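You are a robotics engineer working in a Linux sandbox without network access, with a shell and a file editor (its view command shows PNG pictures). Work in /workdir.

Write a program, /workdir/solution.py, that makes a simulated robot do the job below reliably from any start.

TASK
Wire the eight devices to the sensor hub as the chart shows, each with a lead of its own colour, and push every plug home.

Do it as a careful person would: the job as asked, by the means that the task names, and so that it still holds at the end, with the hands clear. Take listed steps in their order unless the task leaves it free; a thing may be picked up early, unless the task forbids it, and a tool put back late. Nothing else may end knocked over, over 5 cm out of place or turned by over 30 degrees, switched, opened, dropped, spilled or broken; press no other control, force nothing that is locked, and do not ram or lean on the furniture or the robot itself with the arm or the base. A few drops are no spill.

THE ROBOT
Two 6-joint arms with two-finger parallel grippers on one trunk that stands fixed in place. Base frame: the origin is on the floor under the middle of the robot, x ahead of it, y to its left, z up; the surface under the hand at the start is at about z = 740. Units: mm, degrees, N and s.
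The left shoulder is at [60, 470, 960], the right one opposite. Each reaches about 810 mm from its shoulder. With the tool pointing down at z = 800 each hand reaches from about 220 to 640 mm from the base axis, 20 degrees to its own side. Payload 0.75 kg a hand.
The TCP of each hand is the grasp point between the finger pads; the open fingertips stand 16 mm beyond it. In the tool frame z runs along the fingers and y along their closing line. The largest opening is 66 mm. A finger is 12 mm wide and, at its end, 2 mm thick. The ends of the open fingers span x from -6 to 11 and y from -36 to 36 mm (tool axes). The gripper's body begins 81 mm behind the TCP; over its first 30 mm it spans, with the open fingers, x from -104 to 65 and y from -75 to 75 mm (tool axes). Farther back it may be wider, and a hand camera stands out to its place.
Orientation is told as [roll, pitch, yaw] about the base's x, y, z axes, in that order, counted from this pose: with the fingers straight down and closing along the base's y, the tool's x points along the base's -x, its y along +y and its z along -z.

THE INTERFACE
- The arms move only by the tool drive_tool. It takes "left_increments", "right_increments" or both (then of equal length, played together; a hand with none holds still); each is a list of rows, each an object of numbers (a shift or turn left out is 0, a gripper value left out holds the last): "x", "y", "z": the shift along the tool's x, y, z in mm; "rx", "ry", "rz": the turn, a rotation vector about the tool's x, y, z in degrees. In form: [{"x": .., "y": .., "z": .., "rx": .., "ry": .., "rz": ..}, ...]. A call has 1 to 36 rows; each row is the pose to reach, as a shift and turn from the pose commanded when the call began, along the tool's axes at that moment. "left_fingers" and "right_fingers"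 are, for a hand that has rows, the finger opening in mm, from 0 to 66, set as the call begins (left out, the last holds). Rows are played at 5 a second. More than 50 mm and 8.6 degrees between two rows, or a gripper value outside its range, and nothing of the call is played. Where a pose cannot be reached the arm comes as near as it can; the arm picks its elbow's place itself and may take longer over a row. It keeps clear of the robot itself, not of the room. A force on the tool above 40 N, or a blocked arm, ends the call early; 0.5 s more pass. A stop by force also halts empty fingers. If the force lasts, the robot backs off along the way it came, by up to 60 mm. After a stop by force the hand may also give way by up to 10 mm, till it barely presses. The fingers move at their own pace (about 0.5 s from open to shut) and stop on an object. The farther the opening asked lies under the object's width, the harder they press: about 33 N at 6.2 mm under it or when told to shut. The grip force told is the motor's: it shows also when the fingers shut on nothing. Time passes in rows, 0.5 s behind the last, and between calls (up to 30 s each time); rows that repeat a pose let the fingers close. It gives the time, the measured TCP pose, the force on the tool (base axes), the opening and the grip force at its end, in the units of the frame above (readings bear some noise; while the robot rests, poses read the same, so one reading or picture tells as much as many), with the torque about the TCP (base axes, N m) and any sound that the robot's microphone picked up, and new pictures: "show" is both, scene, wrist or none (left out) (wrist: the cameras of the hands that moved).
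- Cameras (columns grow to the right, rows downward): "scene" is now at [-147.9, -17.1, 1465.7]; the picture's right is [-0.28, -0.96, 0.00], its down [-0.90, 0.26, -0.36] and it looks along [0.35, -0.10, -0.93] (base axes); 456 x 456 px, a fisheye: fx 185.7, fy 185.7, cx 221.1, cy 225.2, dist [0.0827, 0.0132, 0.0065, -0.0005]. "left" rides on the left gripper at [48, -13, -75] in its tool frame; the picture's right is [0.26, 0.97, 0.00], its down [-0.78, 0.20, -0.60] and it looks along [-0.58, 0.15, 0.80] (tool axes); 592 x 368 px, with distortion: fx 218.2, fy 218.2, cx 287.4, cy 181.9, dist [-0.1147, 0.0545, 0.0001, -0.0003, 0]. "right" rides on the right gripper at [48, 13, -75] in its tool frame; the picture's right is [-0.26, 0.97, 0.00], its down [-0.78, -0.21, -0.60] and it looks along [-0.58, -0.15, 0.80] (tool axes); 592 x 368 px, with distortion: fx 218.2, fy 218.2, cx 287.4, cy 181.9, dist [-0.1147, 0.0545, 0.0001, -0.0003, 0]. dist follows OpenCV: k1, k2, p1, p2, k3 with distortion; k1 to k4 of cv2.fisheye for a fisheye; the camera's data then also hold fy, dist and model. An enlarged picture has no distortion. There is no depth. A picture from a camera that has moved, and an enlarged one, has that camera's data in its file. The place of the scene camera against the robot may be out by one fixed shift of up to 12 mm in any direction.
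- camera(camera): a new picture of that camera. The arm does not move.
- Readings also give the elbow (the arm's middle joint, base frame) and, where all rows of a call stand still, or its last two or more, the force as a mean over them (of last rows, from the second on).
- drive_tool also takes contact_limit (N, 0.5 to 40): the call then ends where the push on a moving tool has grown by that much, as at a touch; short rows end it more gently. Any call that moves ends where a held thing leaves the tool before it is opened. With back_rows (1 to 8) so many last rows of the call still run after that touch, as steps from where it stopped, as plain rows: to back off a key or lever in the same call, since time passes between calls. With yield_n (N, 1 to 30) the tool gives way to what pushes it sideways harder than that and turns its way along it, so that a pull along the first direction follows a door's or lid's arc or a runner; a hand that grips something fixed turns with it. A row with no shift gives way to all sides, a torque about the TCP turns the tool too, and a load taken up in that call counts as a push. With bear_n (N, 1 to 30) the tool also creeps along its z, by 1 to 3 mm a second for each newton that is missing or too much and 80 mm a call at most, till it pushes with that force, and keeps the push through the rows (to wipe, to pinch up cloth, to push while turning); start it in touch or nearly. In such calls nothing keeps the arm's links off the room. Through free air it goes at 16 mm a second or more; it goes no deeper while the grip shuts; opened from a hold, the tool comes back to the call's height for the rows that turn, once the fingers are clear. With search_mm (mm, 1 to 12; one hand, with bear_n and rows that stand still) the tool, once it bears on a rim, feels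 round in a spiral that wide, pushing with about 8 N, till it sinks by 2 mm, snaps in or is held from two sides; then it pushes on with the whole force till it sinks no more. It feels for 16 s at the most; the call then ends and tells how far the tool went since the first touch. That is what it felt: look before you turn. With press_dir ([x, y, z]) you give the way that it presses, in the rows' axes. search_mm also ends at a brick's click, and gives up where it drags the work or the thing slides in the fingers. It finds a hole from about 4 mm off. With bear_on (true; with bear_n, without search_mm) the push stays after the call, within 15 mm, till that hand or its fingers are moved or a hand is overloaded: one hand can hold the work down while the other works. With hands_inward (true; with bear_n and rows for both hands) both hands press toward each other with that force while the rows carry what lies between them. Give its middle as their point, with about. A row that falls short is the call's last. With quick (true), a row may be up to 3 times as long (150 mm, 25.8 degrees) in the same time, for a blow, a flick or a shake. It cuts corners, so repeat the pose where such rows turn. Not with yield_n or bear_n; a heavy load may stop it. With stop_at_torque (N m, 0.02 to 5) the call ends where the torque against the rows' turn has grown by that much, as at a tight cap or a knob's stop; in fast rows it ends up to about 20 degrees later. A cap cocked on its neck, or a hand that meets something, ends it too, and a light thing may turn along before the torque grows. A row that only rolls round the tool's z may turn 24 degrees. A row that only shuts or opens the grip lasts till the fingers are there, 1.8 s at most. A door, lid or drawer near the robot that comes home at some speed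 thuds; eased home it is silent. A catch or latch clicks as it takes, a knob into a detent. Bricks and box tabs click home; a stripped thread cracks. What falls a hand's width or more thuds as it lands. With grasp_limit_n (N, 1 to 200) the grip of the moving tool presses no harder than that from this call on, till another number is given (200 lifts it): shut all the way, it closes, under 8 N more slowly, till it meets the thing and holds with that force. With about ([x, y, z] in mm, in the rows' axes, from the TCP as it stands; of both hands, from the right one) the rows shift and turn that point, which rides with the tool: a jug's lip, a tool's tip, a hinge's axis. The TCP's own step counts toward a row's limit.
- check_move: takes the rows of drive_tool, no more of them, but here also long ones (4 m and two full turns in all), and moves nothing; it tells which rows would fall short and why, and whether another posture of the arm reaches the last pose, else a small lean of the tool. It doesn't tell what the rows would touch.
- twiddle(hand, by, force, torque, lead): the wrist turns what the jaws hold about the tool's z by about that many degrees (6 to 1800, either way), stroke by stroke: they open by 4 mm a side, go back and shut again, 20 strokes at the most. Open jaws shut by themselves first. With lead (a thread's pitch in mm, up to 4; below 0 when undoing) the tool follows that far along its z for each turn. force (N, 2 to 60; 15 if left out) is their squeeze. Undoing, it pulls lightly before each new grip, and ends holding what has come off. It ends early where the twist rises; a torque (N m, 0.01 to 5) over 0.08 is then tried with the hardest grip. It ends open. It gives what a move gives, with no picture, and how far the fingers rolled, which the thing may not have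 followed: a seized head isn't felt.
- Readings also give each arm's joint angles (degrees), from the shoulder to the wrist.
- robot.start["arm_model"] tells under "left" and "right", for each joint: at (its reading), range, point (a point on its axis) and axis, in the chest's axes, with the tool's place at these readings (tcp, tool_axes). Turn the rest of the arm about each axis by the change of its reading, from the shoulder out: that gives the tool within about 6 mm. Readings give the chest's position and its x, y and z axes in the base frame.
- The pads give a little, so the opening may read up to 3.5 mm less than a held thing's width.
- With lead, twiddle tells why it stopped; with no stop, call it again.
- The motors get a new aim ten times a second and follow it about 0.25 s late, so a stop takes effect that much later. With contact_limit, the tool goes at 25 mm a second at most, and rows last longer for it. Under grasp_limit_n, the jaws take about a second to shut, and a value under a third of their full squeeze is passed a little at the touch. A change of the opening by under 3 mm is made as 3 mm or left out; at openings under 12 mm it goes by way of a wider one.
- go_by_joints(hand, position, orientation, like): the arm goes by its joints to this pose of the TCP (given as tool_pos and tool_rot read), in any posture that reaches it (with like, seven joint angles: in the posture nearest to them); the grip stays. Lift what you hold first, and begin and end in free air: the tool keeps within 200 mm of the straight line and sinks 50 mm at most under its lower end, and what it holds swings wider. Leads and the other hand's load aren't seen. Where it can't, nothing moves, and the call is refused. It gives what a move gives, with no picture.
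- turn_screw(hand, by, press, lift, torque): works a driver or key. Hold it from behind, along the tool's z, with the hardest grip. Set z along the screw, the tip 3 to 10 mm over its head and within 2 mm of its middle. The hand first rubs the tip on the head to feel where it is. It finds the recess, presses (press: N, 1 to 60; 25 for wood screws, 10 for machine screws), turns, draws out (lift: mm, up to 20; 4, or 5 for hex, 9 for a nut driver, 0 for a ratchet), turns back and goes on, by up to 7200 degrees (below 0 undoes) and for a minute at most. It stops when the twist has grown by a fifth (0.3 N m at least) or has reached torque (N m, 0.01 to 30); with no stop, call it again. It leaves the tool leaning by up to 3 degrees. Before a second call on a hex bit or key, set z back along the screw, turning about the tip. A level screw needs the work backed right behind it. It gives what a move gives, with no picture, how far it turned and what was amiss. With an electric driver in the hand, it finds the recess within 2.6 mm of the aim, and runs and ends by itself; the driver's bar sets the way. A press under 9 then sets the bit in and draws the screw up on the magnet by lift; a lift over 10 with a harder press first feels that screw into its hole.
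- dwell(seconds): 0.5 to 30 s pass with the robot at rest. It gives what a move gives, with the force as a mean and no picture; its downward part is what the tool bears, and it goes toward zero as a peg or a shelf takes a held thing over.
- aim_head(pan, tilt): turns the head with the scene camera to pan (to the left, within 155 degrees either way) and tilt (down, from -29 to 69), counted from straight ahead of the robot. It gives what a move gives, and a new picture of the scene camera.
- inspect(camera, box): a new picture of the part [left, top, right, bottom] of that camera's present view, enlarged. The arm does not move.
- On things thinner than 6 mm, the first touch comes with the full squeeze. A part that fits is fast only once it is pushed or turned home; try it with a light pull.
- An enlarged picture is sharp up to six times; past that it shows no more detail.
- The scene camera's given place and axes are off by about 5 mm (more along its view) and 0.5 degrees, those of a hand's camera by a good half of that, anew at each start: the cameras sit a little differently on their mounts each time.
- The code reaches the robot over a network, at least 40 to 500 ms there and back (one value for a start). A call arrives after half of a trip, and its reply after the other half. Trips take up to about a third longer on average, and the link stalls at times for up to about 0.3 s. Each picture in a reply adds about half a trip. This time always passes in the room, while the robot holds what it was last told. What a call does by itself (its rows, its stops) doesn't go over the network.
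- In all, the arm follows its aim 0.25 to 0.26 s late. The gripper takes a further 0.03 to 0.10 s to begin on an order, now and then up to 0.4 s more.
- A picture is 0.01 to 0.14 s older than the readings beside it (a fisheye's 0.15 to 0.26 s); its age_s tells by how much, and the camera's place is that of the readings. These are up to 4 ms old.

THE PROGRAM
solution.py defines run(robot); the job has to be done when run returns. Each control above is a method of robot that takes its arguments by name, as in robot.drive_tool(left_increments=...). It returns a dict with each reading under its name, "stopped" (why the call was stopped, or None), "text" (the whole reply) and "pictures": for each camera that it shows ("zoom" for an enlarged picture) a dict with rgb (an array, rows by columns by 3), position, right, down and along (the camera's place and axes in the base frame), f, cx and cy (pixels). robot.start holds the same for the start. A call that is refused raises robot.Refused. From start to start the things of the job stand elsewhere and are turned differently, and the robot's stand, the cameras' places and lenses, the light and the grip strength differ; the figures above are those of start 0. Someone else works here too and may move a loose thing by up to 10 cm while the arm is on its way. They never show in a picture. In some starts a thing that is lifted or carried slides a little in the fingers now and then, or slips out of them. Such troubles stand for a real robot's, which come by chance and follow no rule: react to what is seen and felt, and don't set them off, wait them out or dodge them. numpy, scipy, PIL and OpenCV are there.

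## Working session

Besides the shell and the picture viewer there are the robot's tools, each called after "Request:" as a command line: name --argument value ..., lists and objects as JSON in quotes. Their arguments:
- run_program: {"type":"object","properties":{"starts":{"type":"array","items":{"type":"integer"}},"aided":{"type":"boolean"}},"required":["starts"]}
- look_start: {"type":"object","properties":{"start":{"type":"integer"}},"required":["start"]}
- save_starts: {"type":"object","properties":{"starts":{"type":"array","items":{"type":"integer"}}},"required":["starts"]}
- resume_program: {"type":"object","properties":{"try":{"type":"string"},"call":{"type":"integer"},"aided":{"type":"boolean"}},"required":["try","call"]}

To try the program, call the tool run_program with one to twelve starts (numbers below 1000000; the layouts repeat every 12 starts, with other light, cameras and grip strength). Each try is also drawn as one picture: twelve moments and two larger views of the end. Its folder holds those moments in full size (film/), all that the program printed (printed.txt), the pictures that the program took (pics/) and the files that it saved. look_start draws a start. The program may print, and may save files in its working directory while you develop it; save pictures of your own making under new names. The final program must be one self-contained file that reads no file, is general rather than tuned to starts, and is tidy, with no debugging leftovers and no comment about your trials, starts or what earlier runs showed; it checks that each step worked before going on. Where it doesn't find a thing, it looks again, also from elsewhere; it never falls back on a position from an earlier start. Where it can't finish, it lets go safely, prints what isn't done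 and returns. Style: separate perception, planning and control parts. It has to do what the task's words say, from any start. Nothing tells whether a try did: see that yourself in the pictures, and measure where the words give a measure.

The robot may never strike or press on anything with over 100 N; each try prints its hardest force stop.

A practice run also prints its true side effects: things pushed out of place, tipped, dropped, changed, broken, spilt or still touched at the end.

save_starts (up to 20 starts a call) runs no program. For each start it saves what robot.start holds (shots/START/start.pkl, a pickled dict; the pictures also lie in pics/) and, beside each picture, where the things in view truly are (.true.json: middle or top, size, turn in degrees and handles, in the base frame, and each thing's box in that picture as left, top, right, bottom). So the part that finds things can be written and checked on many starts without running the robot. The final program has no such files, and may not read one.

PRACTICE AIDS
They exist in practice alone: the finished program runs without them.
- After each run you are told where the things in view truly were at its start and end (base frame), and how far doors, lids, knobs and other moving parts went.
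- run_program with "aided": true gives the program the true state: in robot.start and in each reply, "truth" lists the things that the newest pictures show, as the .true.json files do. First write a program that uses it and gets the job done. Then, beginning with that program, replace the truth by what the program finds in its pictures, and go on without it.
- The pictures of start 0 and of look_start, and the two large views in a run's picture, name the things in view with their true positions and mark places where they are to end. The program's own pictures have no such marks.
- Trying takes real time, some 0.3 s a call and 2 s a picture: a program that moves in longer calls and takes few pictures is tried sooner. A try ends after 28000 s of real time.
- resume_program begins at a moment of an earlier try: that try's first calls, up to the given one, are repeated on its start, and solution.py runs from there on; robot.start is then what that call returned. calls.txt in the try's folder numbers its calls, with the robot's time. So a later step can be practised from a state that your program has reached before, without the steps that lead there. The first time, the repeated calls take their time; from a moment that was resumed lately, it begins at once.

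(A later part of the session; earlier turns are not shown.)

```bash
cd /workdir; cat src/40_control.py
```

```text
# ======================================================================================
# Control: the arms and the head
# ======================================================================================

def between(start, goal, pace, turn_pace=7.0):
    """Poses on the straight way from start to goal, ending with the goal."""
    change = difference(goal, start)
    count = max(1, math.ceil(np.linalg.norm(change[:3]) / pace), math.ceil(np.linalg.norm(change[3:]) / turn_pace))
    return [pose(start[:3, 3] + change[:3] * k / count, turn(change[3:] * k / count) @ start[:3, :3])
            for k in range(1, count + 1)]


class Joints:
    """Commands that make up for the sag, the friction and the softness of an arm's joints."""
    SAG = np.array([0, 0.7, 0.25, 0, 0, 0])
    FRICTION = np.array([0.23, 0.15, 0.07, 0, 0, 0])
    LOADED_FRICTION = np.array([0, 0.55, 0.55, 0, 0, 0])
    STIFFNESS = np.array([1.2, 4.6, 4.5, 1.0, 2.3, 0.6])

    def __init__(self, kinematics):
        self.kinematics = kinematics
        self.trim, self.sense, self.last = np.zeros(6), np.zeros(6), None

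    def slacken(self, joints):
        """Takes it that the arm rests here, with no joint pulling either way."""
        self.sense, self.last = np.zeros(6), joints + self.trim

    def follow(self, joints):
        """Notes which way each joint turns to get here."""
        motion = joints + self.trim - self.last
        turning = np.abs(motion) > 0.02
        self.sense = np.where(turning, np.sign(motion), self.sense)
        self.last = self.last + motion * turning

    def strive(self, joints, way):
        """Takes it that each joint pulls as it does when the tool moves this way."""
        self.sense = np.sign(np.linalg.solve(self.kinematics.jacobian(joints), np.r_[way, 0, 0, 0]))

    def command(self, joints, force=np.zeros(3), point=np.zeros(3)):
        """The pose to command for these joint angles and for a force on a point, in the base frame."""
        loads = self.kinematics.loads(joints)
        _, points, axes = self.kinematics.chain(joints)
        torques = (np.cross(point - points, force) * axes).sum(1) / 1000
        friction = self.FRICTION + self.LOADED_FRICTION * np.abs(loads)
        return self.kinematics.forward(joints + self.trim - self.SAG * loads + self.sense * friction + torques / self.STIFFNESS)

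    def learn(self, joints, miss):
        """Trims the first three joints by most of what the tool missed its goal by."""
        error = np.linalg.solve(self.kinematics.jacobian(joints)[:3, :3], miss)
        self.trim[:3] = np.clip(self.trim[:3] + 0.7 * np.clip(error, -0.8, 0.8), -1.5, 1.5)


class Arm:
    """One arm with its gripper and camera, moved by true poses in the rack frame."""
    LONGEST_LEAD = 84.0

    def __init__(self, robot, side):
        start = robot.start
        self.robot, self.side, self.sign = robot, side, 1 if side == 'left' else -1
        self.kinematics = Kinematics(start['arm_model'][side], pose(start['chest position'], np.transpose(start['chest axes'])))
        self._read(start)
        self.motors = Joints(self.kinematics)
        self.motors.slacken(self.joints)
        self.aim, self.aim_known, self.snapped = self.reading, False, False
        self.wide_view = View(start['pictures'][side])
        self.calibration = Calibration(self.kinematics, np.eye(4), inverse(self.reading) @ self.wide_view.pose)
        self.rest = pose((200, 470 * self.sign, 1000), FINGERS_DOWN)

    def _read(self, reply):
        rotation = Rotation.from_euler('xyz', reply[f'{self.side}_tool_rot'], degrees=True).as_matrix()
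        self.reading = pose(reply[f'{self.side}_tool_pos'], rotation @ FINGERS_DOWN)
        told = np.array(reply[f'{self.side}_joint angles'], float)[self.kinematics.used]
        exact = self.kinematics.solve(self.reading, told)
        self.joints = told if exact is None or np.abs(exact - told).max() > 3 else exact
        self.width = reply[f'{self.side}_gripper_width']
        self.force = np.linalg.norm(reply[f'{self.side}_ft_force'])

    @property
    def tool(self):
        return self.calibration.tool(self.joints)

    def _call(self, control, **arguments):
        try:
            reply = control(**arguments)
        except self.robot.Refused as refusal:
            raise Trouble(f'the {self.side} arm refused a move ({refusal})') from refusal
        self._read(reply)
        return reply

    def _drive(self, aims, fingers=None):
        options = {} if fingers is None else {f'{self.side}_fingers': float(fingers)}
        for first in range(0, len(aims), 36):
            part = aims[first:first + 36]
            rows = [dict(zip(('x', 'y', 'z', 'rx', 'ry', 'rz'), difference(inverse(self.aim) @ aim, np.eye(4)).tolist()))
                    for aim in part]
            reply = self._call(self.robot.drive_tool, **{f'{self.side}_increments': rows}, **options)
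            self.snapped |= 'snap' in reply['text']
            self.aim, options = part[-1], {}
            if reply['stopped']:
                self.aim, self.aim_known = self.reading, False
                self.motors.slacken(self.joints)
                raise Trouble(f'the {self.side} arm was stopped ({reply["stopped"]})')

    def _joints_at(self, tool, near):
        joints = self.calibration.joints(tool, near)
        if joints is None or (joints < self.kinematics.limits[:, 0]).any() or (joints > self.kinematics.limits[:, 1]).any():
            raise Trouble(f'the {self.side} arm cannot reach a pose')
        self.motors.follow(joints)
        return joints

    def move(self, *goals, pace=40.0, fingers=None, hold=1, learn=False):
        """Goes through the goals in straight lines; gives the shift by which it missed the last.

        A move that is to learn from that miss has to end gently and in free air.
        """
        joints, tool, aims = self.joints, self.tool, [self.aim]
        for goal in goals:
            for waypoint in between(tool, goal, 30.0, 10.0):
                joints = self._joints_at(waypoint, joints)
            aims += between(aims[-1], self.motors.command(joints), pace)
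            tool = goal
        self._drive(aims[1:] + aims[-1:] * hold, fingers)
        miss = tool[:3, 3] - self.tool[:3, 3]
        if learn:
            self.motors.learn(joints, miss @ self.calibration.base[:3, :3])
        return miss

    def press(self, steps, point):
        """Plays (pose, force) steps: a point of the tool frame pushes into the rack with that force.

        The shoulder's upright joint is soft, and a command too far ahead of the tool counts as
        a blocked arm. Where that threatens, a side force takes some of the load off this joint.
        """
        to_base, aims = inverse(self.calibration.base), [self.aim]
        for tool, force in steps:
            joints = self._joints_at(tool, self.joints)
            self.motors.strive(joints, to_base[:3, 0])
            for side in np.arange(0, 14, 0.5):
                aim = self.motors.command(joints, to_base[:3, :3] @ (force, -self.sign * side, 0), apply(to_base @ tool, point))
                if np.linalg.norm(aim[:3, 3] - self.kinematics.forward(joints)[:3, 3]) < self.LONGEST_LEAD:
                    break
            aims += between(aims[-1], aim, 40.0)
        self._drive(aims[1:] + aims[-1:])

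    def relax(self, fingers=None):
        """Stays where it is without pushing any way."""
        self.motors.slacken(self.joints)
        aims = between(self.aim, self.motors.command(self.joints), 20.0, 3.0)
        self._drive(aims + aims[-1:], fingers)

    def set_fingers(self, width):
        self._drive([self.aim] * 3, width)

    def park(self):
        """Goes to rest beside the table, out of the head camera's way."""
        with contextlib.suppress(Trouble):
            self._drive(between(self.aim, self.rest, 45.0, 8.0))
        if not self.aim_known or np.linalg.norm(self.reading[:3, 3] - self.rest[:3, 3]) > 40:
            self._call(self.robot.go_by_joints, hand=self.side, position=self.rest[:3, 3].tolist(), orientation=[0, 0, 0],
                       like=np.insert(self.kinematics.solve(self.rest, self.kinematics.home), 2, 0.0).tolist())
        self.aim, self.aim_known = self.rest, True
        self.motors.slacken(self.joints)

    def picture(self):
        """The whole picture of the hand's camera, as the readings place it."""
        return View(self.robot.camera(camera=self.side)['pictures'][self.side])

    def look(self, points, margin):
        """An enlarged view of these points of the rack frame."""
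        wide = copy.copy(self.wide_view)
        wide.pose = self.tool @ self.calibration.mount
        return self.calibration.place(enlarge(self.robot, self.side, wide, points, margin), self.joints)


def enlarge(robot, camera, wide, points, margin):
    """An enlarged picture of what a camera's wide view shows of the points."""
    pixels, size = wide.project(points).reshape(-1, 2), np.array(wide.rgb.shape[1::-1])
    low, high = np.clip(pixels.min(0) - margin, 0, size - 20), np.clip(pixels.max(0) + margin, 20, size)
    return View(robot.inspect(camera=camera, box=[int(v) for v in (*low, *high)])['pictures']['zoom'])


class Head:
    """The head camera, which keeps its aim once it has found the rack."""
    AIMS = ((0, 50), (0, 42), (15, 50), (-15, 50), (0, 58))

    def __init__(self, robot):
        self.robot, self.wide, self.frame = robot, None, None

    def look(self, points, margin=4):
        return enlarge(self.robot, 'scene', self.wide.moved(self.frame), points, margin).moved(self.frame)

    def find_rack(self, pan, tilt):
        """Aims the head and fixes the rack frame; gives the Face and the links of the chart."""
        self.wide = View(self.robot.aim_head(pan=pan, tilt=tilt)['pictures']['scene'])
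        rough = find_hub(enlarge(self.robot, 'scene', self.wide, [(450, 350, 740), (680, -350, 840), (680, 350, 840)], 4))
        if rough is None:
            raise Trouble('the hub is not in view')
        self.frame = inverse(rough)
        views = [self.look([(0, y + dy, z) for dy in (-165, 165) for z in (20, 110)]) for y in (290, -290, 0)]
        views = [view.moved(rough) for view in views]
        self.frame = fit_head(views, rough)
        if self.frame is None:
            raise Trouble('the sockets are not in view')
        views = [view.moved(self.frame) for view in views]
        chart = [self.look([(CHART_X, y + dy, z) for dy in (-160, 160) for z in (160, 310)]) for y in (150, -150)]
        return Face(views), read_chart(chart + views)

    def base(self):
        """The robot's base frame in the rack frame, roughly."""
        rack = inverse(self.frame)
        return inverse(pose((*rack[:2, 3], TABLE_Z), turn(turn_vector(rack[:3, :3]) * Z)))

    def table(self):
        """A new map of the table, with the row of sockets."""
        return TableMap([self.look([(x, y + dy, z) for x, z in ((-325, 0), (0, 56)) for dy in (-175, 175)], 1)
                         for y in (345, -345, 0)])


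# ======================================================================================
# Control: handling the plugs
# ======================================================================================

class Hand:
    """What one arm does with plugs."""
    CARRY_Z = 78.0
    SIGHTING_POSES = ((-110, 380, 120, 0, 22, 0), (-75, 240, 100, -25, 25, 0), (-55, 170, 90, 0, 25, 0),
                      (-130, 60, 90, -15, 28, 0), (-65, 10, 100, 0, 25, 33), (-100, 150, 160, 0, 25, 20),
                      (-115, 230, 90, 20, 22, 0), (-60, 340, 95, 0, 22, 0))
    ENTRY = ((0, 0), (2.5, 0), (2.5, 0), (2.5, 0), (3, 3), (4, 6), (5, 9))
    PUSHES = ((14, 3.0), (17.5, 5.5), (20, 5.5), (22.5, 5.5), (25, 5.5), (27, 5.5))

    def __init__(self, arm):
        self.arm, self.held, self.grip = arm, None, None

    def calibrate(self, face, base):
        """Looks at the rack from several poses to learn where the hand truly is."""
        arm, sign = self.arm, self.arm.sign
        arm.calibration = calibration = Calibration(arm.kinematics, base, arm.calibration.given_mount)
        for x, y, z, heading, lean, roll in self.SIGHTING_POSES:
            tool = pose((x, sign * y, z), tool_rotation(sign * heading, lean, -sign * roll))
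            while calibration.posture(tool)[0] > 565:
                tool = shifted(tool, 10 * sign * Y)
            arm.move(tool, hold=2)
            view = arm.picture()
            matches = face.match(calibration.place(view, arm.joints))
            if matches:
                calibration.sights.append((view, arm.joints, *matches))
                calibration.fit()
        arm.park()
        if len(calibration.sights) < 4:
            raise Trouble(f'the {arm.side} hand does not see the rack')

    def overview(self, y):
        """A map of a part of the table from the hand's camera."""
        views = []
        for x, z, lean, near, far in ((-272, 215, 0, -325, -175), (-186, 230, 15, -185, 0)):
            self.arm.move(pose((x, y, z), tool_rotation(0, lean)), hold=2)
            views.append(self.arm.look([(x, y + dy, 0) for x in (near, far) for dy in (-150, 150)], 0))
        self.arm.park()
        return TableMap(views)

    def holds(self):
        """Whether the fingers are shut on the plug, or on its cable if that is what they took."""
        return self.held is not None and (11.5 if self.grip.overhang < 1 else 1.0) < self.arm.width < 16.5

    def _look_at(self, plug, margin, *others):
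        ends = plug.at(np.array([-31.0, 30.0]))
        return self.arm.look([*(ends + 8 * Y), *(ends - 8 * Y), *others], margin)

    def _find(self, plug, colour):
        """Measures a lying plug from close by; tells whether it is there."""
        view = self._look_at(plug, 16)
        seen = fit_plug(view, Plug(np.r_[plug.centre[:2], PLUG_RADIUS], direction(plug.heading)), Z, (4, 4, 1.5, 5, 2), 7)
        if seen.score < 0.56 or not looks_like(view, seen, colour):
            return False
        plug.centre, plug.axis = seen.centre, seen.axis
        return True

    def take(self, plug, colour, grip):
        """Takes a plug from the table and lifts it. A plug that is fetched by its cable may be hidden."""
        arm, self.grip = self.arm, grip
        arm.snapped = False
        tool = grip.on(plug)
        arm.move(backed(tool, 110), backed(tool, 70), backed(tool, 58), fingers=OPENING, hold=2, learn=True)
        if not self._find(plug, colour) and grip.overhang < 1:
            raise NoPlug('a plug is not where it was seen')
        tool = grip.on(plug)
        arm.move(backed(tool, 30), backed(tool, 20), learn=True)
        for height in (8, 0):
            if arm.move(backed(tool, height))[2] < -4.5:
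                raise Trouble('the fingers landed on something')
        held = plug.moved(inverse(arm.tool))
        self.held = Plug(held.centre * (1, 0, 1), unit(held.axis * (1, 0, 1)))
        arm.set_fingers(0)
        if not self.holds():
            self.held = None
            raise Trouble('the fingers missed a plug')
        arm.move(backed(tool, 15), self._above(tool), pace=20)

    def _above(self, tool):
        """The pose at carrying height that lies back along the fingers from a pose at the table."""
        return backed(tool, (self.CARRY_Z + self.grip.overhang / 2 - PLUG_RADIUS) / -tool[2, 2])

    def _tip(self):
        return apply(self.arm.tool, self.held.at(PLUG_HALF))

    def _carry(self, *goals):
        """Draws the lifted plug clear of the rack and takes it through the goals; gives the miss at the last."""
        clear = shifted(self.arm.tool, min(-55 - self._tip()[0], 0) * X)
        miss = self.arm.move(clear, *goals, pace=25, hold=2, learn=True)
        if not self.holds():
            raise Trouble('a plug slipped out of the fingers')
        return np.linalg.norm(miss)

    def _sight(self, socket):
        """Measures the held plug anew; gives the hole's offset as the hand sees it."""
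        tool = self.arm.tool
        guess = self.held.moved(tool)
        view = self._look_at(guess, 5, socket_point(socket) + 10 * Z)
        up = np.cross(guess.axis, tool[:3, 1])
        seen = fit_plug(view, guess, up, (2.5, 1, 1.2, 1, 2), 3)
        if seen.score < 0.6:
            seen = max(seen, fit_plug(view, guess, up, (6, 1, 4, 1, 7), 10), key=lambda plug: plug.score)
        if seen.score > 0.45:
            self.held = seen.moved(inverse(tool))
        hole = find_hole(view, socket, self.held.moved(tool))
        return np.zeros(2) if hole is None else hole

    def seat(self, socket):
        """Brings the held plug to the socket, finds the hole, pushes the plug home and lets go."""
        arm, search = self.arm, HoleSearch()

        def at(depth, offset=(0, 0)):
            return holding(self.held, socket_point(socket) + (depth, *offset), self.grip.socket_roll)

        if self._carry(at(-55, (0, self.CARRY_Z - SOCKET_Z)), at(-34, (0, 4)), at(-24), at(-16)) > 8:
            raise Trouble('a cable holds the hand back')
        for _ in range(6):
            hole = self._sight(socket)
            aim = hole + search.best()
            if not self.holds() or not np.isfinite(strain(arm, at(SEAT_DEPTH), 590)):
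                raise Trouble('a plug has turned in the fingers')
            for depth in (-9, -5, -2.5):
                if np.abs(arm.move(at(depth, aim), learn=True)[1:]).max() < 0.5 and depth > -9:
                    break
            arm.press([(at(depth, aim), force) for depth, force in self.ENTRY], self.held.at(PLUG_HALF))
            entry = self._tip() - socket_point(socket)
            entered = self._push_home()
            arm.relax()
            if arm.snapped:
                return self.let_go()
            if not entered:
                search.missed(entry[1:] - hole)
            arm.move(at(-22, aim), at(-15, aim), learn=True)
        raise Trouble('a plug does not go into its socket')

    def _push_home(self):
        """Pushes ever harder till the plug is heard to snap in; tells whether it had entered the hole at all."""
        arm = self.arm
        for force, least_depth in self.PUSHES:
            if arm.snapped or arm.force > 35:
                break
            if self._tip()[0] < least_depth:
                return False
            arm.press([(holding(self.held, self._tip() + X, self.grip.socket_roll), force)] * 2, self.held.at(PLUG_HALF))
        return True

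    def let_go(self):
        """Opens the fingers a little and draws them away."""
        arm = self.arm
        arm.relax()
        arm.set_fingers(OPENING)
        self.held = None
        arm.move(backed(arm.tool, 20), backed(arm.tool, 70), pace=20)

    def lay(self, place):
        """Lays the held plug down and lets go; one that dangles is trailed backwards as it comes down."""
        tool, trail = self.grip.on(place), 0.3 * self.grip.overhang * place.axis
        self._carry(shifted(self._above(tool), trail), shifted(backed(tool, 25), trail / 2), backed(tool, 12))
        self.arm.move(shifted(tool, 1.5 * Z))
        self.let_go()

    def abandon(self, place):
        """Ends a step that went wrong: a plug that is still in the fingers goes back to this place."""
        with contextlib.suppress(Trouble):
            if self.holds() and not self.arm.snapped:
                self.arm.relax()
                return self.lay(place)
        with contextlib.suppress(Trouble):
            self.let_go()
        self.held = None
```

```bash
cd /workdir; cat src/50_job.py; cat dev/rec.py; cat dev/mk.sh dev/st.sh
```

```text
# ======================================================================================
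# The job
# ======================================================================================

class Job:
    MOST_STEPS = 70

    def __init__(self, robot):
        self.head = Head(robot)
        self.arms = [Arm(robot, side) for side in ('left', 'right')]
        self.hands = {arm: Hand(arm) for arm in self.arms}
        self.links, self.leads, self.phantoms, self.table = [], [], [], None
        self.planner = Planner(self.arms, self.leads)

    def prepare(self):
        """Finds the rack, reads the chart and calibrates the hands; if that fails, from another aim of the head."""
        for aim in Head.AIMS:
            for arm in self.arms:
                arm.park()
            try:
                face, self.links = self.head.find_rack(*aim)
                for hand in self.hands.values():
                    hand.calibrate(face, self.head.base())
                return
            except Trouble as trouble:
                print(f'Looking again: {trouble}.')
        raise Trouble('the rack or the chart cannot be made out')

    def find_leads(self):
        for places in ((), (), (300, 0, -300), (150, -150, 380, -380)):
            self.table = self.head.table()
            for y in places:
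                self.look_closer(y)
            self.leads[:] = [lead for colour in self.table.plugs for lead in
                             LeadFinder(self.table, colour).discover(sum(link.colour == colour for link in self.links))]
            if len(self.leads) == len(self.links):
                return assign_links(self.leads, self.links)
        self.leads.clear()
        raise Trouble('the leads cannot be told apart')

    def look_closer(self, y):
        """Adds to the map the plugs that a hand's camera sees about this place."""
        with contextlib.suppress(Trouble):
            for colour, plugs in self.hands[self.arms[0 if y > 0 else 1]].overview(y).plugs.items():
                self.table.plugs[colour] += plugs

    def track_leads(self):
        for colour in self.table.plugs:
            leads = [lead for lead in self.leads if lead.colour == colour and lead.loose()]
            if leads:
                LeadFinder(self.table, colour, self.phantoms).update(leads)

    def survey(self):
        """Checks that the seated plugs are still in their sockets, and finds the loose ones anew."""
        self.table = self.head.table()
        for lead in self.leads:
            for plug in lead.seated():
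                if plug.socket in self.table.empty_sockets:
                    print(f'A plug of {lead.link} has come out.')
                    plug.socket, plug.centre, lead.roam = None, plug.centre - 60 * X, 150.0
        self.track_leads()

    def next_step(self):
        """The next step; a lead whose plugs cannot be made out is looked for from nearer, then put off."""
        while self.planner.queue():
            lead = self.planner.queue()[0]
            last_seen = np.clip(lead.loose()[0].centre[1], -380, 380)
            for y in (None, last_seen, (lead.link.device + lead.link.port) / 2):
                if y is not None:
                    self.look_closer(y)
                    self.track_leads()
                step = self.planner.next_step(self.table)
                if step:
                    return step
            lead.failures += Planner.PATIENCE
            lead.roam = 150.0
            self.survey()
        return None

    def perform(self, step):
        lead, plug, hand = step.lead, step.plug, self.hands[step.grip.arm]
        lead.shifts += step.socket is None
        try:
            hand.take(plug, lead.colour, step.grip)
            if step.socket is None:
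                hand.lay(step.place)
                plug.centre, plug.axis = step.place.centre, step.place.axis
            else:
                hand.seat(step.socket)
        except Trouble as trouble:
            print(f'Trying again: {trouble}.')
            lead.failures += 1
            self.planner.setbacks.append((plug.frame @ step.grip.spot)[:3, 3])
            if isinstance(trouble, NoPlug):
                self.phantoms.append(plug.centre)
            hand.abandon(plug)
        if step.socket is not None and hand.arm.snapped:
            lead.plugs[lead.plugs.index(plug)] = Plug.seated(step.socket)
        lead.roam = 50.0
        hand.arm.park()

    def work(self):
        self.prepare()
        self.find_leads()
        for _ in range(self.MOST_STEPS):
            step = self.next_step()
            if step is None:
                return
            self.perform(step)
            self.survey()

    def report(self):
        done = [lead.link for lead in self.leads if not lead.loose()]
        for link in self.links:
            if link not in done:
                print(f'Not done: {link}.')
        print(f'{len(done)} of {len(DEVICE_Y)} devices are wired.')


def run(robot):
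    job = Job(robot)
    try:
        job.work()
    except Trouble as trouble:
        print(f'Giving up: {trouble}.')
    job.report()


import pickle, time, traceback, random
np.set_printoptions(suppress=True,linewidth=200,precision=2)
class Rec:
    def __init__(s,robot): s._r=robot; s.start=robot.start; s.Refused=robot.Refused; s.n=0; s.clock=0; s.last=robot.start; s.log=[]
    def __getattr__(s,n):
        f=getattr(s._r,n)
        def g(**k):
            r=f(**k); s.n+=1; s.clock=r.get('clock',s.clock)
            if 'left_tool_pos' in r: s.last=r
            s.log.append((n,k,{a:b for a,b in r.items() if a not in('pictures','arm_model')}))
            h=[l for l in r.get('text','').split('\n') if 'heard' in l]
            if h or r.get('stopped'): note('   !',h,r.get('stopped'))
            return r
        return g
G={}
def note(*a):
    if 'out' not in G: G['out']=open('out.txt','w')
    print(G['robot'].n,'%.0fs'%G['robot'].clock,*a,file=G['out'],flush=True)
def keep(tag,**k):
    if 'data' not in G: G['data']=open('data.pkl','wb')
    pickle.dump(dict(tag=tag,n=G['robot'].n,**k),G['data']); G['data'].flush()
def pv(v): return dict(v.__dict__,rgb=cv2.imencode('.png',v.rgb)[1])
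def pl(p): return (p.centre,p.axis,p.score,p.socket)
def ps(p): return '(%.0f,%.0f,%.0f h%.0f s%.2f)'%(*p.centre,p.heading,p.score) if p.socket is None else '[%d]'%p.socket
def pleads(L): return [dict(colour=l.colour,plugs=[pl(p) for p in l.plugs],link=l.link and (l.link.device,l.link.port),cable=l.cable,roam=l.roam,failures=l.failures,shifts=l.shifts) for l in L]
def hook(owner,name,before=None,after=None):
    d=owner if isinstance(owner,dict) else None; f=d[name] if d else getattr(owner,name)
    def g(*a,**k):
        if before: before(*a,**k)
        r=f(*a,**k)
        if after: after(r,*a,**k)
        return r
    if d: d[name]=g
    else: setattr(owner,name,g)
def _fit(r,v,g,up,sp,reach): keep('fit',view=pv(v),guess=pl(g),up=up,spread=sp,reach=reach,result=pl(r),truth=G['robot'].last.get('truth')); note('  fit',r.centre-g.centre,np.degrees(r.axis-g.axis),'z %.1f score %.2f'%(r.centre[2],r.score))
hook(globals(),'fit_plug',after=_fit)
hook(globals(),'find_hole',after=lambda r,v,y,p:note('  hole',r,'tip',p.at(27.5)-socket_point(y)))
hook(TableMap,'__init__',before=lambda s,views:keep('table',views=[pv(v) for v in views],leads=pleads(G['job'].leads)))
def _leads(r,job,*a,**k):
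    keep('leads',leads=pleads(job.leads))
    note('leads',' | '.join('%d:'%(DEVICE_Y.index(l.link.device)+1)+' '.join(map(ps,l.plugs))+(' ?' if l.cable is None else '') for l in sorted(job.leads,key=lambda l:-l.link.device) if l.loose()))
hook(Job,'track_leads',after=_leads); hook(Job,'find_leads',after=_leads); hook(Job,'look_closer',before=lambda j,y:note('CLOSER',y))
hook(Job,'__init__',before=lambda s,r:G.update(job=s))
hook(Hand,'calibrate',after=lambda r,h,*a:note('calibrated',[len(s[2]) for s in h.arm.calibration.sights],h.arm.calibration.values))
def _step(j,s):
    g=s.grip; note('STEP',DEVICE_Y.index(s.lead.link.device)+1,g.arm.side,ps(s.plug),'->',s.socket if s.place is None else ps(s.place),'spot %.0f lean %d roll %d/%d hazard %.1f cost %.1f'%(g.overhang*np.sign(g.spot[0,3]),g.lean,g.roll,g.socket_roll,g.hazard,g.cost))
hook(Job,'perform',before=_step)
hook(Hand,'take',after=lambda r,h,*a:note('  width',h.arm.width))
hook(Hand,'seat',after=lambda r,h,*a:note('SEATED'))
def _F(a): return np.array(G['robot'].last[a.side+'_ft_force'])
hook(Arm,'move',after=lambda r,a,*g,**k:note('    move',g[-1][:3,3],'miss',r,'F',_F(a),'trim',a.motors.trim[:3],'j4 %.0f'%a.joints[4]))
hook(Arm,'press',after=lambda r,a,st,pt:note('    press',st[-1][1],'tip',apply(a.tool,pt),'F',_F(a),'lead %.0f'%np.linalg.norm(a.aim[:3,3]-a.reading[:3,3])))
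hook(Trouble,'__init__',before=lambda s,*a:note('TROUBLE',*a))
Job.MOST_STEPS=44
_run=run
def run(robot):
    G['robot']=robot=Rec(robot)
    try: _run(robot)
    except Exception: note(traceback.format_exc()); raise
    finally: keep('log',log=robot.log,start={k:v for k,v in robot.start.items() if k!='pictures'}); note('END')
#!/bin/bash
# mk.sh [extra files]: builds solution.py (and /tmp/sol.py for offline tests)
cd /workdir; cat src/*.py > /tmp/sol.py; cat src/*.py "$@" > solution.py
#!/bin/bash
# st.sh run start: steps and troubles
grep -E "STEP|TROUBLE|pop|CLOSER|Traceback" runs/$1_start$2/out.txt | sed -E 's/the commanded pose.*//; s/\(stopped in //; s/the force on the tool passed its limit at/F/; s/\(the readings.*//' | cut -c1-150
```

```bash
cd /workdir; cat src/25_leads.py
```

```text
# ======================================================================================
# Perception: the leads on the table
# ======================================================================================

@dataclass(eq=False)
class Plug:
    """A plug's middle and the unit vector towards its tip."""
    centre: np.ndarray
    axis: np.ndarray
    score: float = 1.0
    socket: float = None

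    @classmethod
    def seated(cls, y):
        return cls(socket_point(y) + (SEAT_DEPTH - PLUG_HALF) * X, X, socket=y)

    @property
    def heading(self):
        return float(heading_of(self.axis))

    @property
    def frame(self):
        """Its place and heading as a pose on the table."""
        return pose(self.centre * (1, 1, 0), turn(self.heading * Z))

    def at(self, along):
        return self.centre + np.multiply.outer(along, self.axis)

    def moved(self, frame):
        return Plug(apply(frame, self.centre), frame[:3, :3] @ self.axis, self.score)


@dataclass(eq=False)
class Lead:
    """Two plugs, the cable's course between them if known, and how far they may have moved since they were seen."""
    colour: str
    plugs: list
    link: Link = None
    cable: np.ndarray = None
    roam: float = 8.0
    failures: int = 0
    shifts: int = 0

    def loose(self):
        return [plug for plug in self.plugs if plug.socket is None]

    def seated(self):
        return [plug for plug in self.plugs if plug.socket is not None]

    def course(self, plug):
        """The cable's course from this plug on, as far as it is known."""
        if self.cable is None:
            return plug.at(-PLUG_HALF - Trail.STRIDE * np.arange(1, 8))
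        first, last = np.linalg.norm(self.cable[[0, -1]] - plug.at(-PLUG_HALF), axis=1)
        return self.cable if first < last else self.cable[::-1]


def plug_radius(along):
    return np.interp(along, *PLUG_OUTLINE.T, left=CABLE_RADIUS, right=0.0)


class TableMap:
    """The table in front of the rack as seen from above."""
    STEP = 1.5
    RIDGE_ANGLES = 18
    HIDDEN_BEFORE_X = -318.0

    def __init__(self, views):
        self.grid = Grid.level(-165, 0, 195, 530, self.STEP, PLUG_RADIUS)
        fine = Grid(self.grid.point(-0.25, -0.25), self.grid.down / 2, self.grid.right / 2, 2 * np.array(self.grid.shape))
        image, seen = mosaic(views, fine)
        self.image = cv2.resize(image, self.grid.shape[::-1], interpolation=cv2.INTER_AREA)
        self.seen = seen[::2, ::2] & (self.grid.points()[..., 0] > self.HIDDEN_BEFORE_X)
        self.eye = views[0].eye
        self.light = np.log(self.image.max(2) + 12.0).astype(np.float32)
        self.light[~seen[::2, ::2]] = np.median(self.light[self.seen])
        layers = self._layers()
        self.things = self._things(layers)
        self.ridges = self._ridges(layers)
        self.plugs = self._plugs()
        self.empty_sockets = {point[1] for view in views for point, _ in find_holes(view, 2)}

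    def _kernel_axes(self, heading, size):
        x, y = -np.mgrid[-size:size + 1, -size:size + 1] * self.STEP
        cos, sin = direction(heading)[:2]
        return x * cos + y * sin, y * cos - x * sin

    def _layers(self):
        """For each colour, how much each place stands out from the table in it (0 to 1)."""
        table = cv2.morphologyEx(cv2.medianBlur(self.light, 5), cv2.MORPH_OPEN, np.ones((17, 17), np.uint8))
        table = cv2.blur(table, (17, 17))
        yellow = np.clip((yellowness(self.image) - 0.2) / 0.3, 0, 1)
        return {'yellow': yellow, 'grey': np.clip((self.light - table - 0.08) / 0.3, 0, 1) * (1 - yellow)}

    def _things(self, layers):
        """The points of the map, short of the rail, at which something other than the table shows."""
        points = self.grid.points()
        labels, _ = ndimage.label((sum(layers.values()) > 0.7) & self.seen & (points[..., 0] < -14), np.ones((3, 3)))
        return points[(labels > 0) & (np.bincount(labels.ravel())[labels] > 8)]

    def _ridges(self, layers):
        """For each colour and direction, how much each place looks like a piece of cable (0 to 1)."""
        ridges = {colour: [] for colour in layers}
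        for heading in np.arange(self.RIDGE_ANGLES) * 180 / self.RIDGE_ANGLES:
            along, across = self._kernel_axes(heading, 7)
            middle, *sides = (np.exp(-(along / 5.5) ** 2 - ((across - t) / 1.2) ** 2) for t in (0, -4.5, 4.5))
            for colour, layer in layers.items():
                core, left, right = (cv2.filter2D(layer, -1, k / k.sum()) for k in (middle, *sides))
                ridges[colour].append(core - 0.45 * np.minimum(left, right) - 0.25 * np.maximum(left, right))
        return {colour: np.clip(np.array(stack) / 0.75, 0, 1) for colour, stack in ridges.items()}

    def _plugs(self):
        """Whatever looks like a loose plug, by colour. A doubtful one is listed both ways round."""
        light = self.light - self.light.mean()
        headings, scores = np.arange(0, 360, 10), []
        for heading in headings:
            along, across = self._kernel_axes(heading, 29)
            inside = np.clip((plug_radius(along) - np.abs(across)) / self.STEP + 0.5, 0, 1) * (along < PLUG_HALF)
            weight = (np.abs(across) < 13) * (np.abs(along + 3) < 37) * np.where((along > 6.5) & (inside > 0), 0.6, 1.0)
            shape = inside - (inside * weight).sum() / weight.sum()
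            spread = cv2.filter2D(light ** 2, -1, weight) - cv2.filter2D(light, -1, weight) ** 2 / weight.sum()
            norm = np.sqrt((shape ** 2 * weight).sum() * (np.maximum(spread, 0) + weight.sum() * 0.05 ** 2))
            scores.append(cv2.filter2D(light, -1, shape * weight) / norm)
        scores = np.array(scores)
        tops = (scores == ndimage.maximum_filter(scores, (7, 11, 11), mode=('wrap', 'nearest', 'nearest'))) & (scores > 0.45)
        found = {colour: [] for colour in self.ridges}
        for k, i, j in sorted(zip(*np.nonzero(tops)), key=lambda index: -scores[index]):
            before, top, after = scores[[k - 1, k, (k + 1) % len(headings)], i, j]
            heading = headings[k] + 5 * (after - before) / (2 * top - before - after + 1e-9)
            plug = Plug(self.grid.point(i, j), direction(heading), float(top))
            body = self.cells(plug.at(np.arange(-14, 5, 2.0)))
            if plug.at(np.array([-20, 20]))[:, 0].max() < -5 and self.seen[body].all():
                fan = heading + np.arange(-24, 25, 6)
                tails = plug.at(-PLUG_HALF) - np.multiply.outer([6, 12, 18, 24], direction(fan))
                names = [colour_name(colour) for colour in self.image[body]]
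                for colour in found:
                    if names.count(colour) >= 3:
                        doubt = 0.35 * self.lack_of_cable(colour, tails, fan).min(1).mean() + 0.1 * (names.count(colour) < 5)
                        found[colour].append(replace(plug, score=plug.score - doubt))
        return {colour: sorted((plug for plug in plugs if plug.score > 0.45), key=lambda plug: -plug.score)[:14]
                for colour, plugs in found.items()}

    def cells(self, points):
        return tuple(np.clip(np.round(v).astype(int), 0, n - 1) for v, n in zip(self.grid.pixel(points), self.grid.shape))

    def lack_of_cable(self, colour, points, headings):
        """0 where a cable of this colour runs through the point along the heading, 1 where none does."""
        cells = self.cells(points)
        layer = np.round(np.asarray(headings) * self.RIDGE_ANGLES / 180).astype(int) % self.RIDGE_ANGLES
        return np.where(self.seen[cells], (1 - self.ridges[colour][(layer, *cells)]) ** 2, 0.2)

    def at_height(self, points, z=PLUG_RADIUS):
        """Slides points along their lines of sight to a height; by default to where they show on the map."""
        sight = points - self.eye
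        return self.eye + sight * ((z - self.eye[2]) / sight[..., 2])[..., None]


class Trail:
    """The likely courses of a cable from a plug to about its middle, found by a beam search."""
    STRIDE, WIDTH, LEEWAY = 4.0, 400, 10
    BENDS = np.array([0, -4, 4, -9, 9, -16, 16, -26, 26.0])

    def __init__(self, table, plug, colour):
        start, behind = table.at_height(plug.at(np.array([-PLUG_HALF, -PLUG_HALF - 5])))
        heading = heading_of(behind - start)
        places = start + np.outer([0, -1.5, 1.5, -3, 3], direction(heading + 90))
        headings, turning, costs = np.full(5, heading), np.zeros(5), np.zeros(5)
        self.half = int((CABLE_LENGTH / 2 + (0 if plug.socket is None else 30)) / self.STRIDE)
        self.history, ends, self.end_index = [], [], []
        for count in range(self.half + self.LEEWAY):
            parents = np.repeat(np.arange(len(places)), len(self.BENDS))
            bends = np.tile(self.BENDS, len(places))
            headings = headings[parents] + bends
            places = places[parents] + self.STRIDE * direction(headings)
            costs = (costs[parents] + table.lack_of_cable(colour, places, headings)
                     + (bends / 35) ** 2 + ((bends - turning[parents]) / 30) ** 2)
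            order = np.argsort(costs)
            cells = np.round(places[:, :2] / 3) @ (1e5, 1e2) + np.round(headings % 360 / 12)
            keep = order[np.sort(np.unique(cells[order], return_index=True)[1])[:self.WIDTH]]
            places, headings, turning, costs = places[keep], headings[keep], bends[keep], costs[keep]
            self.history.append((places, parents[keep]))
            surplus = np.full(len(keep), (count + 1 - self.half) * self.STRIDE / 14)
            state = np.c_[places[:, :2] / 3, direction(headings)[:, :2] * 4, np.sqrt(costs), surplus]
            if count + 1 == self.half:
                self.middle = state
            if count + self.LEEWAY >= self.half:
                ends.append(state)
                self.end_index += [(count, k) for k in range(len(keep))]
        self.ends = cKDTree(np.vstack(ends))

    def _course(self, count, index):
        course = []
        for places, parents in self.history[count::-1]:
            course.append(places[index])
            index = parents[index]
        return np.array(course[::-1])

    def join(self, other):
        """Cost and course of the best cable from this plug to the other's."""
        gaps, partners = other.ends.query(self.middle * (1, 1, -1, -1, 0, 0), distance_upper_bound=8.0)
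        costs = gaps ** 2 + self.middle[:, 4] ** 2
        best = costs.argmin()
        if not np.isfinite(costs[best]):
            return np.inf, None
        return costs[best], np.vstack([self._course(self.half - 1, best), other._course(*other.end_index[partners[best]])[::-1]])


def overlapping(first, second):
    along = np.linspace(-14, 14, 8)
    return np.linalg.norm(first.at(along)[:, None] - second.at(along), axis=2).min() < 7


def count_near(points, point):
    return sum(np.linalg.norm((other - point)[:2]) < 8 for other in points)


def cheapest_disjoint(choices, clash):
    """One (cost, plugs, ...) from each list such that no two plugs clash and the sum of costs is least."""
    partial = [(0.0, (), ())]
    for options in choices:
        partial = sorted(((cost + option[0], used + option[1], chosen + (option,))
                          for cost, used, chosen in partial for option in options
                          if not any((a, b) in clash for a in used for b in option[1])),
                         key=lambda entry: entry[0])[:300]
    return partial[0][2] if partial else ()


class LeadFinder:
    """Tells which plugs on a map of the table belong to which lead of one colour."""
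    WORST_CABLE, UNSEEN = 30.0, 15.0

    def __init__(self, table, colour, phantoms=()):
        """Phantoms are places at which a close look found no plug."""
        self.table, self.colour = table, colour
        self.plugs = [replace(plug, score=plug.score - 0.08 * count_near(phantoms, plug.centre)) for plug in table.plugs[colour]]
        self.plugs = [plug for plug in self.plugs if plug.score > 0.45]
        self.trails = {plug: Trail(table, plug, colour) for plug in self.plugs}
        self.clash = {(a, b) for a in self.plugs for b in self.plugs if overlapping(a, b)}
        self.cables = {}

    def _cable(self, first, second):
        if (first, second) not in self.cables:
            if first not in self.trails:
                self.trails[first] = Trail(self.table, first, self.colour)
            cost, course = self.trails[first].join(self.trails[second])
            self.cables[first, second] = (cost, course) if cost < self.WORST_CABLE else (self.WORST_CABLE, None)
        return self.cables[first, second]

    def _pairs(self):
        return [pair for pair in itertools.combinations(self.plugs, 2) if pair not in self.clash]

    @staticmethod
    def _doubt(plug):
        return 35 * max(0.82 - plug.score, 0)

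    def discover(self, count):
        """So many leads, of which nothing is known yet; the two plugs of an unused lead lie close."""
        options = []
        for pair in self._pairs():
            cost, course = self._cable(*pair)
            apart = np.linalg.norm(pair[0].centre - pair[1].centre)
            if course is not None:
                options.append((cost + sum(map(self._doubt, pair)) + min(apart, 200) / 30, pair, course))
        chosen = cheapest_disjoint([options] * count, self.clash)
        return [Lead(self.colour, list(pair), cable=course) for _, pair, course in chosen]

    def _options(self, lead):
        def moved(old, new):
            shift = np.linalg.norm(new.centre - old.centre) + 25 * np.linalg.norm(new.axis - old.axis)
            return self._doubt(new) + 5 * math.log1p(shift / lead.roam)

        options, loose = [], lead.loose()
        if len(loose) == 2:
            for pair in self._pairs():
                cost, course = self._cable(*pair)
                for order in (pair, pair[::-1]):
                    options.append((cost + sum(map(moved, loose, order)), order, order, course))
            for plug, k in itertools.product(self.plugs, (0, 1)):
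                order = (plug, None) if k == 0 else (None, plug)
                options.append((self.WORST_CABLE + moved(loose[k], plug) + self.UNSEEN, (plug,), order, None))
        else:
            for plug in self.plugs:
                cost, course = self._cable(lead.seated()[0], plug)
                options.append((cost + moved(loose[0], plug), (plug,), (plug,), course))
        options = sorted(options, key=lambda option: option[0])[:25]
        return options + [(self.WORST_CABLE + self.UNSEEN * len(loose), (), (None,) * len(loose), None)]

    def update(self, leads):
        """Gives known leads the plugs that fit the cables' courses and their last places best."""
        chosen = cheapest_disjoint([self._options(lead) for lead in leads], self.clash)
        for lead, (_, _, found, course) in zip(leads, chosen):
            for old, new in zip(lead.loose(), found):
                old.score = 0.0 if new is None else new.score
                if new is not None:
                    old.centre, old.axis = new.centre, new.axis
            lead.cable = course
            if None not in found:
                lead.roam = Lead.roam



class Clutter:
    """Where cables and other plugs are around a plug that is to be taken.

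    What the loose plugs and their cables do not account for hangs from the sockets, at a
    height that one picture does not tell; so it counts at each height that it may have.
    """

    def __init__(self, table, leads, target):
        def covered(plug, course):
            along = np.arange(-PLUG_HALF, PLUG_HALF, 1.5)
            gaps, nearest = cKDTree(plug.at(along)).query(table.things)
            return (gaps < plug_radius(along)[nearest] + 4) | (cKDTree(course).query(table.things)[0] < 5.5)

        own, lying = np.zeros((2, len(table.things)), bool)
        for lead in leads:
            for plug in (plug for plug in lead.loose() if plug.score):
                lying |= covered(plug, lead.course(plug)[:56])
                if plug is target:
                    own = covered(plug, lead.course(plug)[:40])
        hanging = table.things[~lying]
        hanging = hanging[cKDTree(hanging).query_ball_point(hanging, 5.0, return_length=True) > 9]
        lowest, highest = np.interp(hanging[:, 0], (-150, -30), (3, 34)), np.interp(hanging[:, 0], (-260, -90), (16, 46))
        hanging = np.vstack([table.at_height(hanging, z) for z in np.linspace(lowest, highest, 3)])
        self.points = np.vstack([hanging, table.things[lying & ~own]])
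        self.weights = np.where(np.arange(len(self.points)) < len(hanging), 1.0, 0.5)
        self.plan = cKDTree(self.points[:, :2])
        self.seated = [plug for lead in leads for plug in lead.seated()]

    def around(self, point, reach):
        """The points within reach of a place, and how bad it is to catch each."""
        near = self.plan.query_ball_point(point[:2], reach)
        return self.points[near], self.weights[near]

    def clearance(self, points):
        return self.plan.query(points[..., :2])[0]
```

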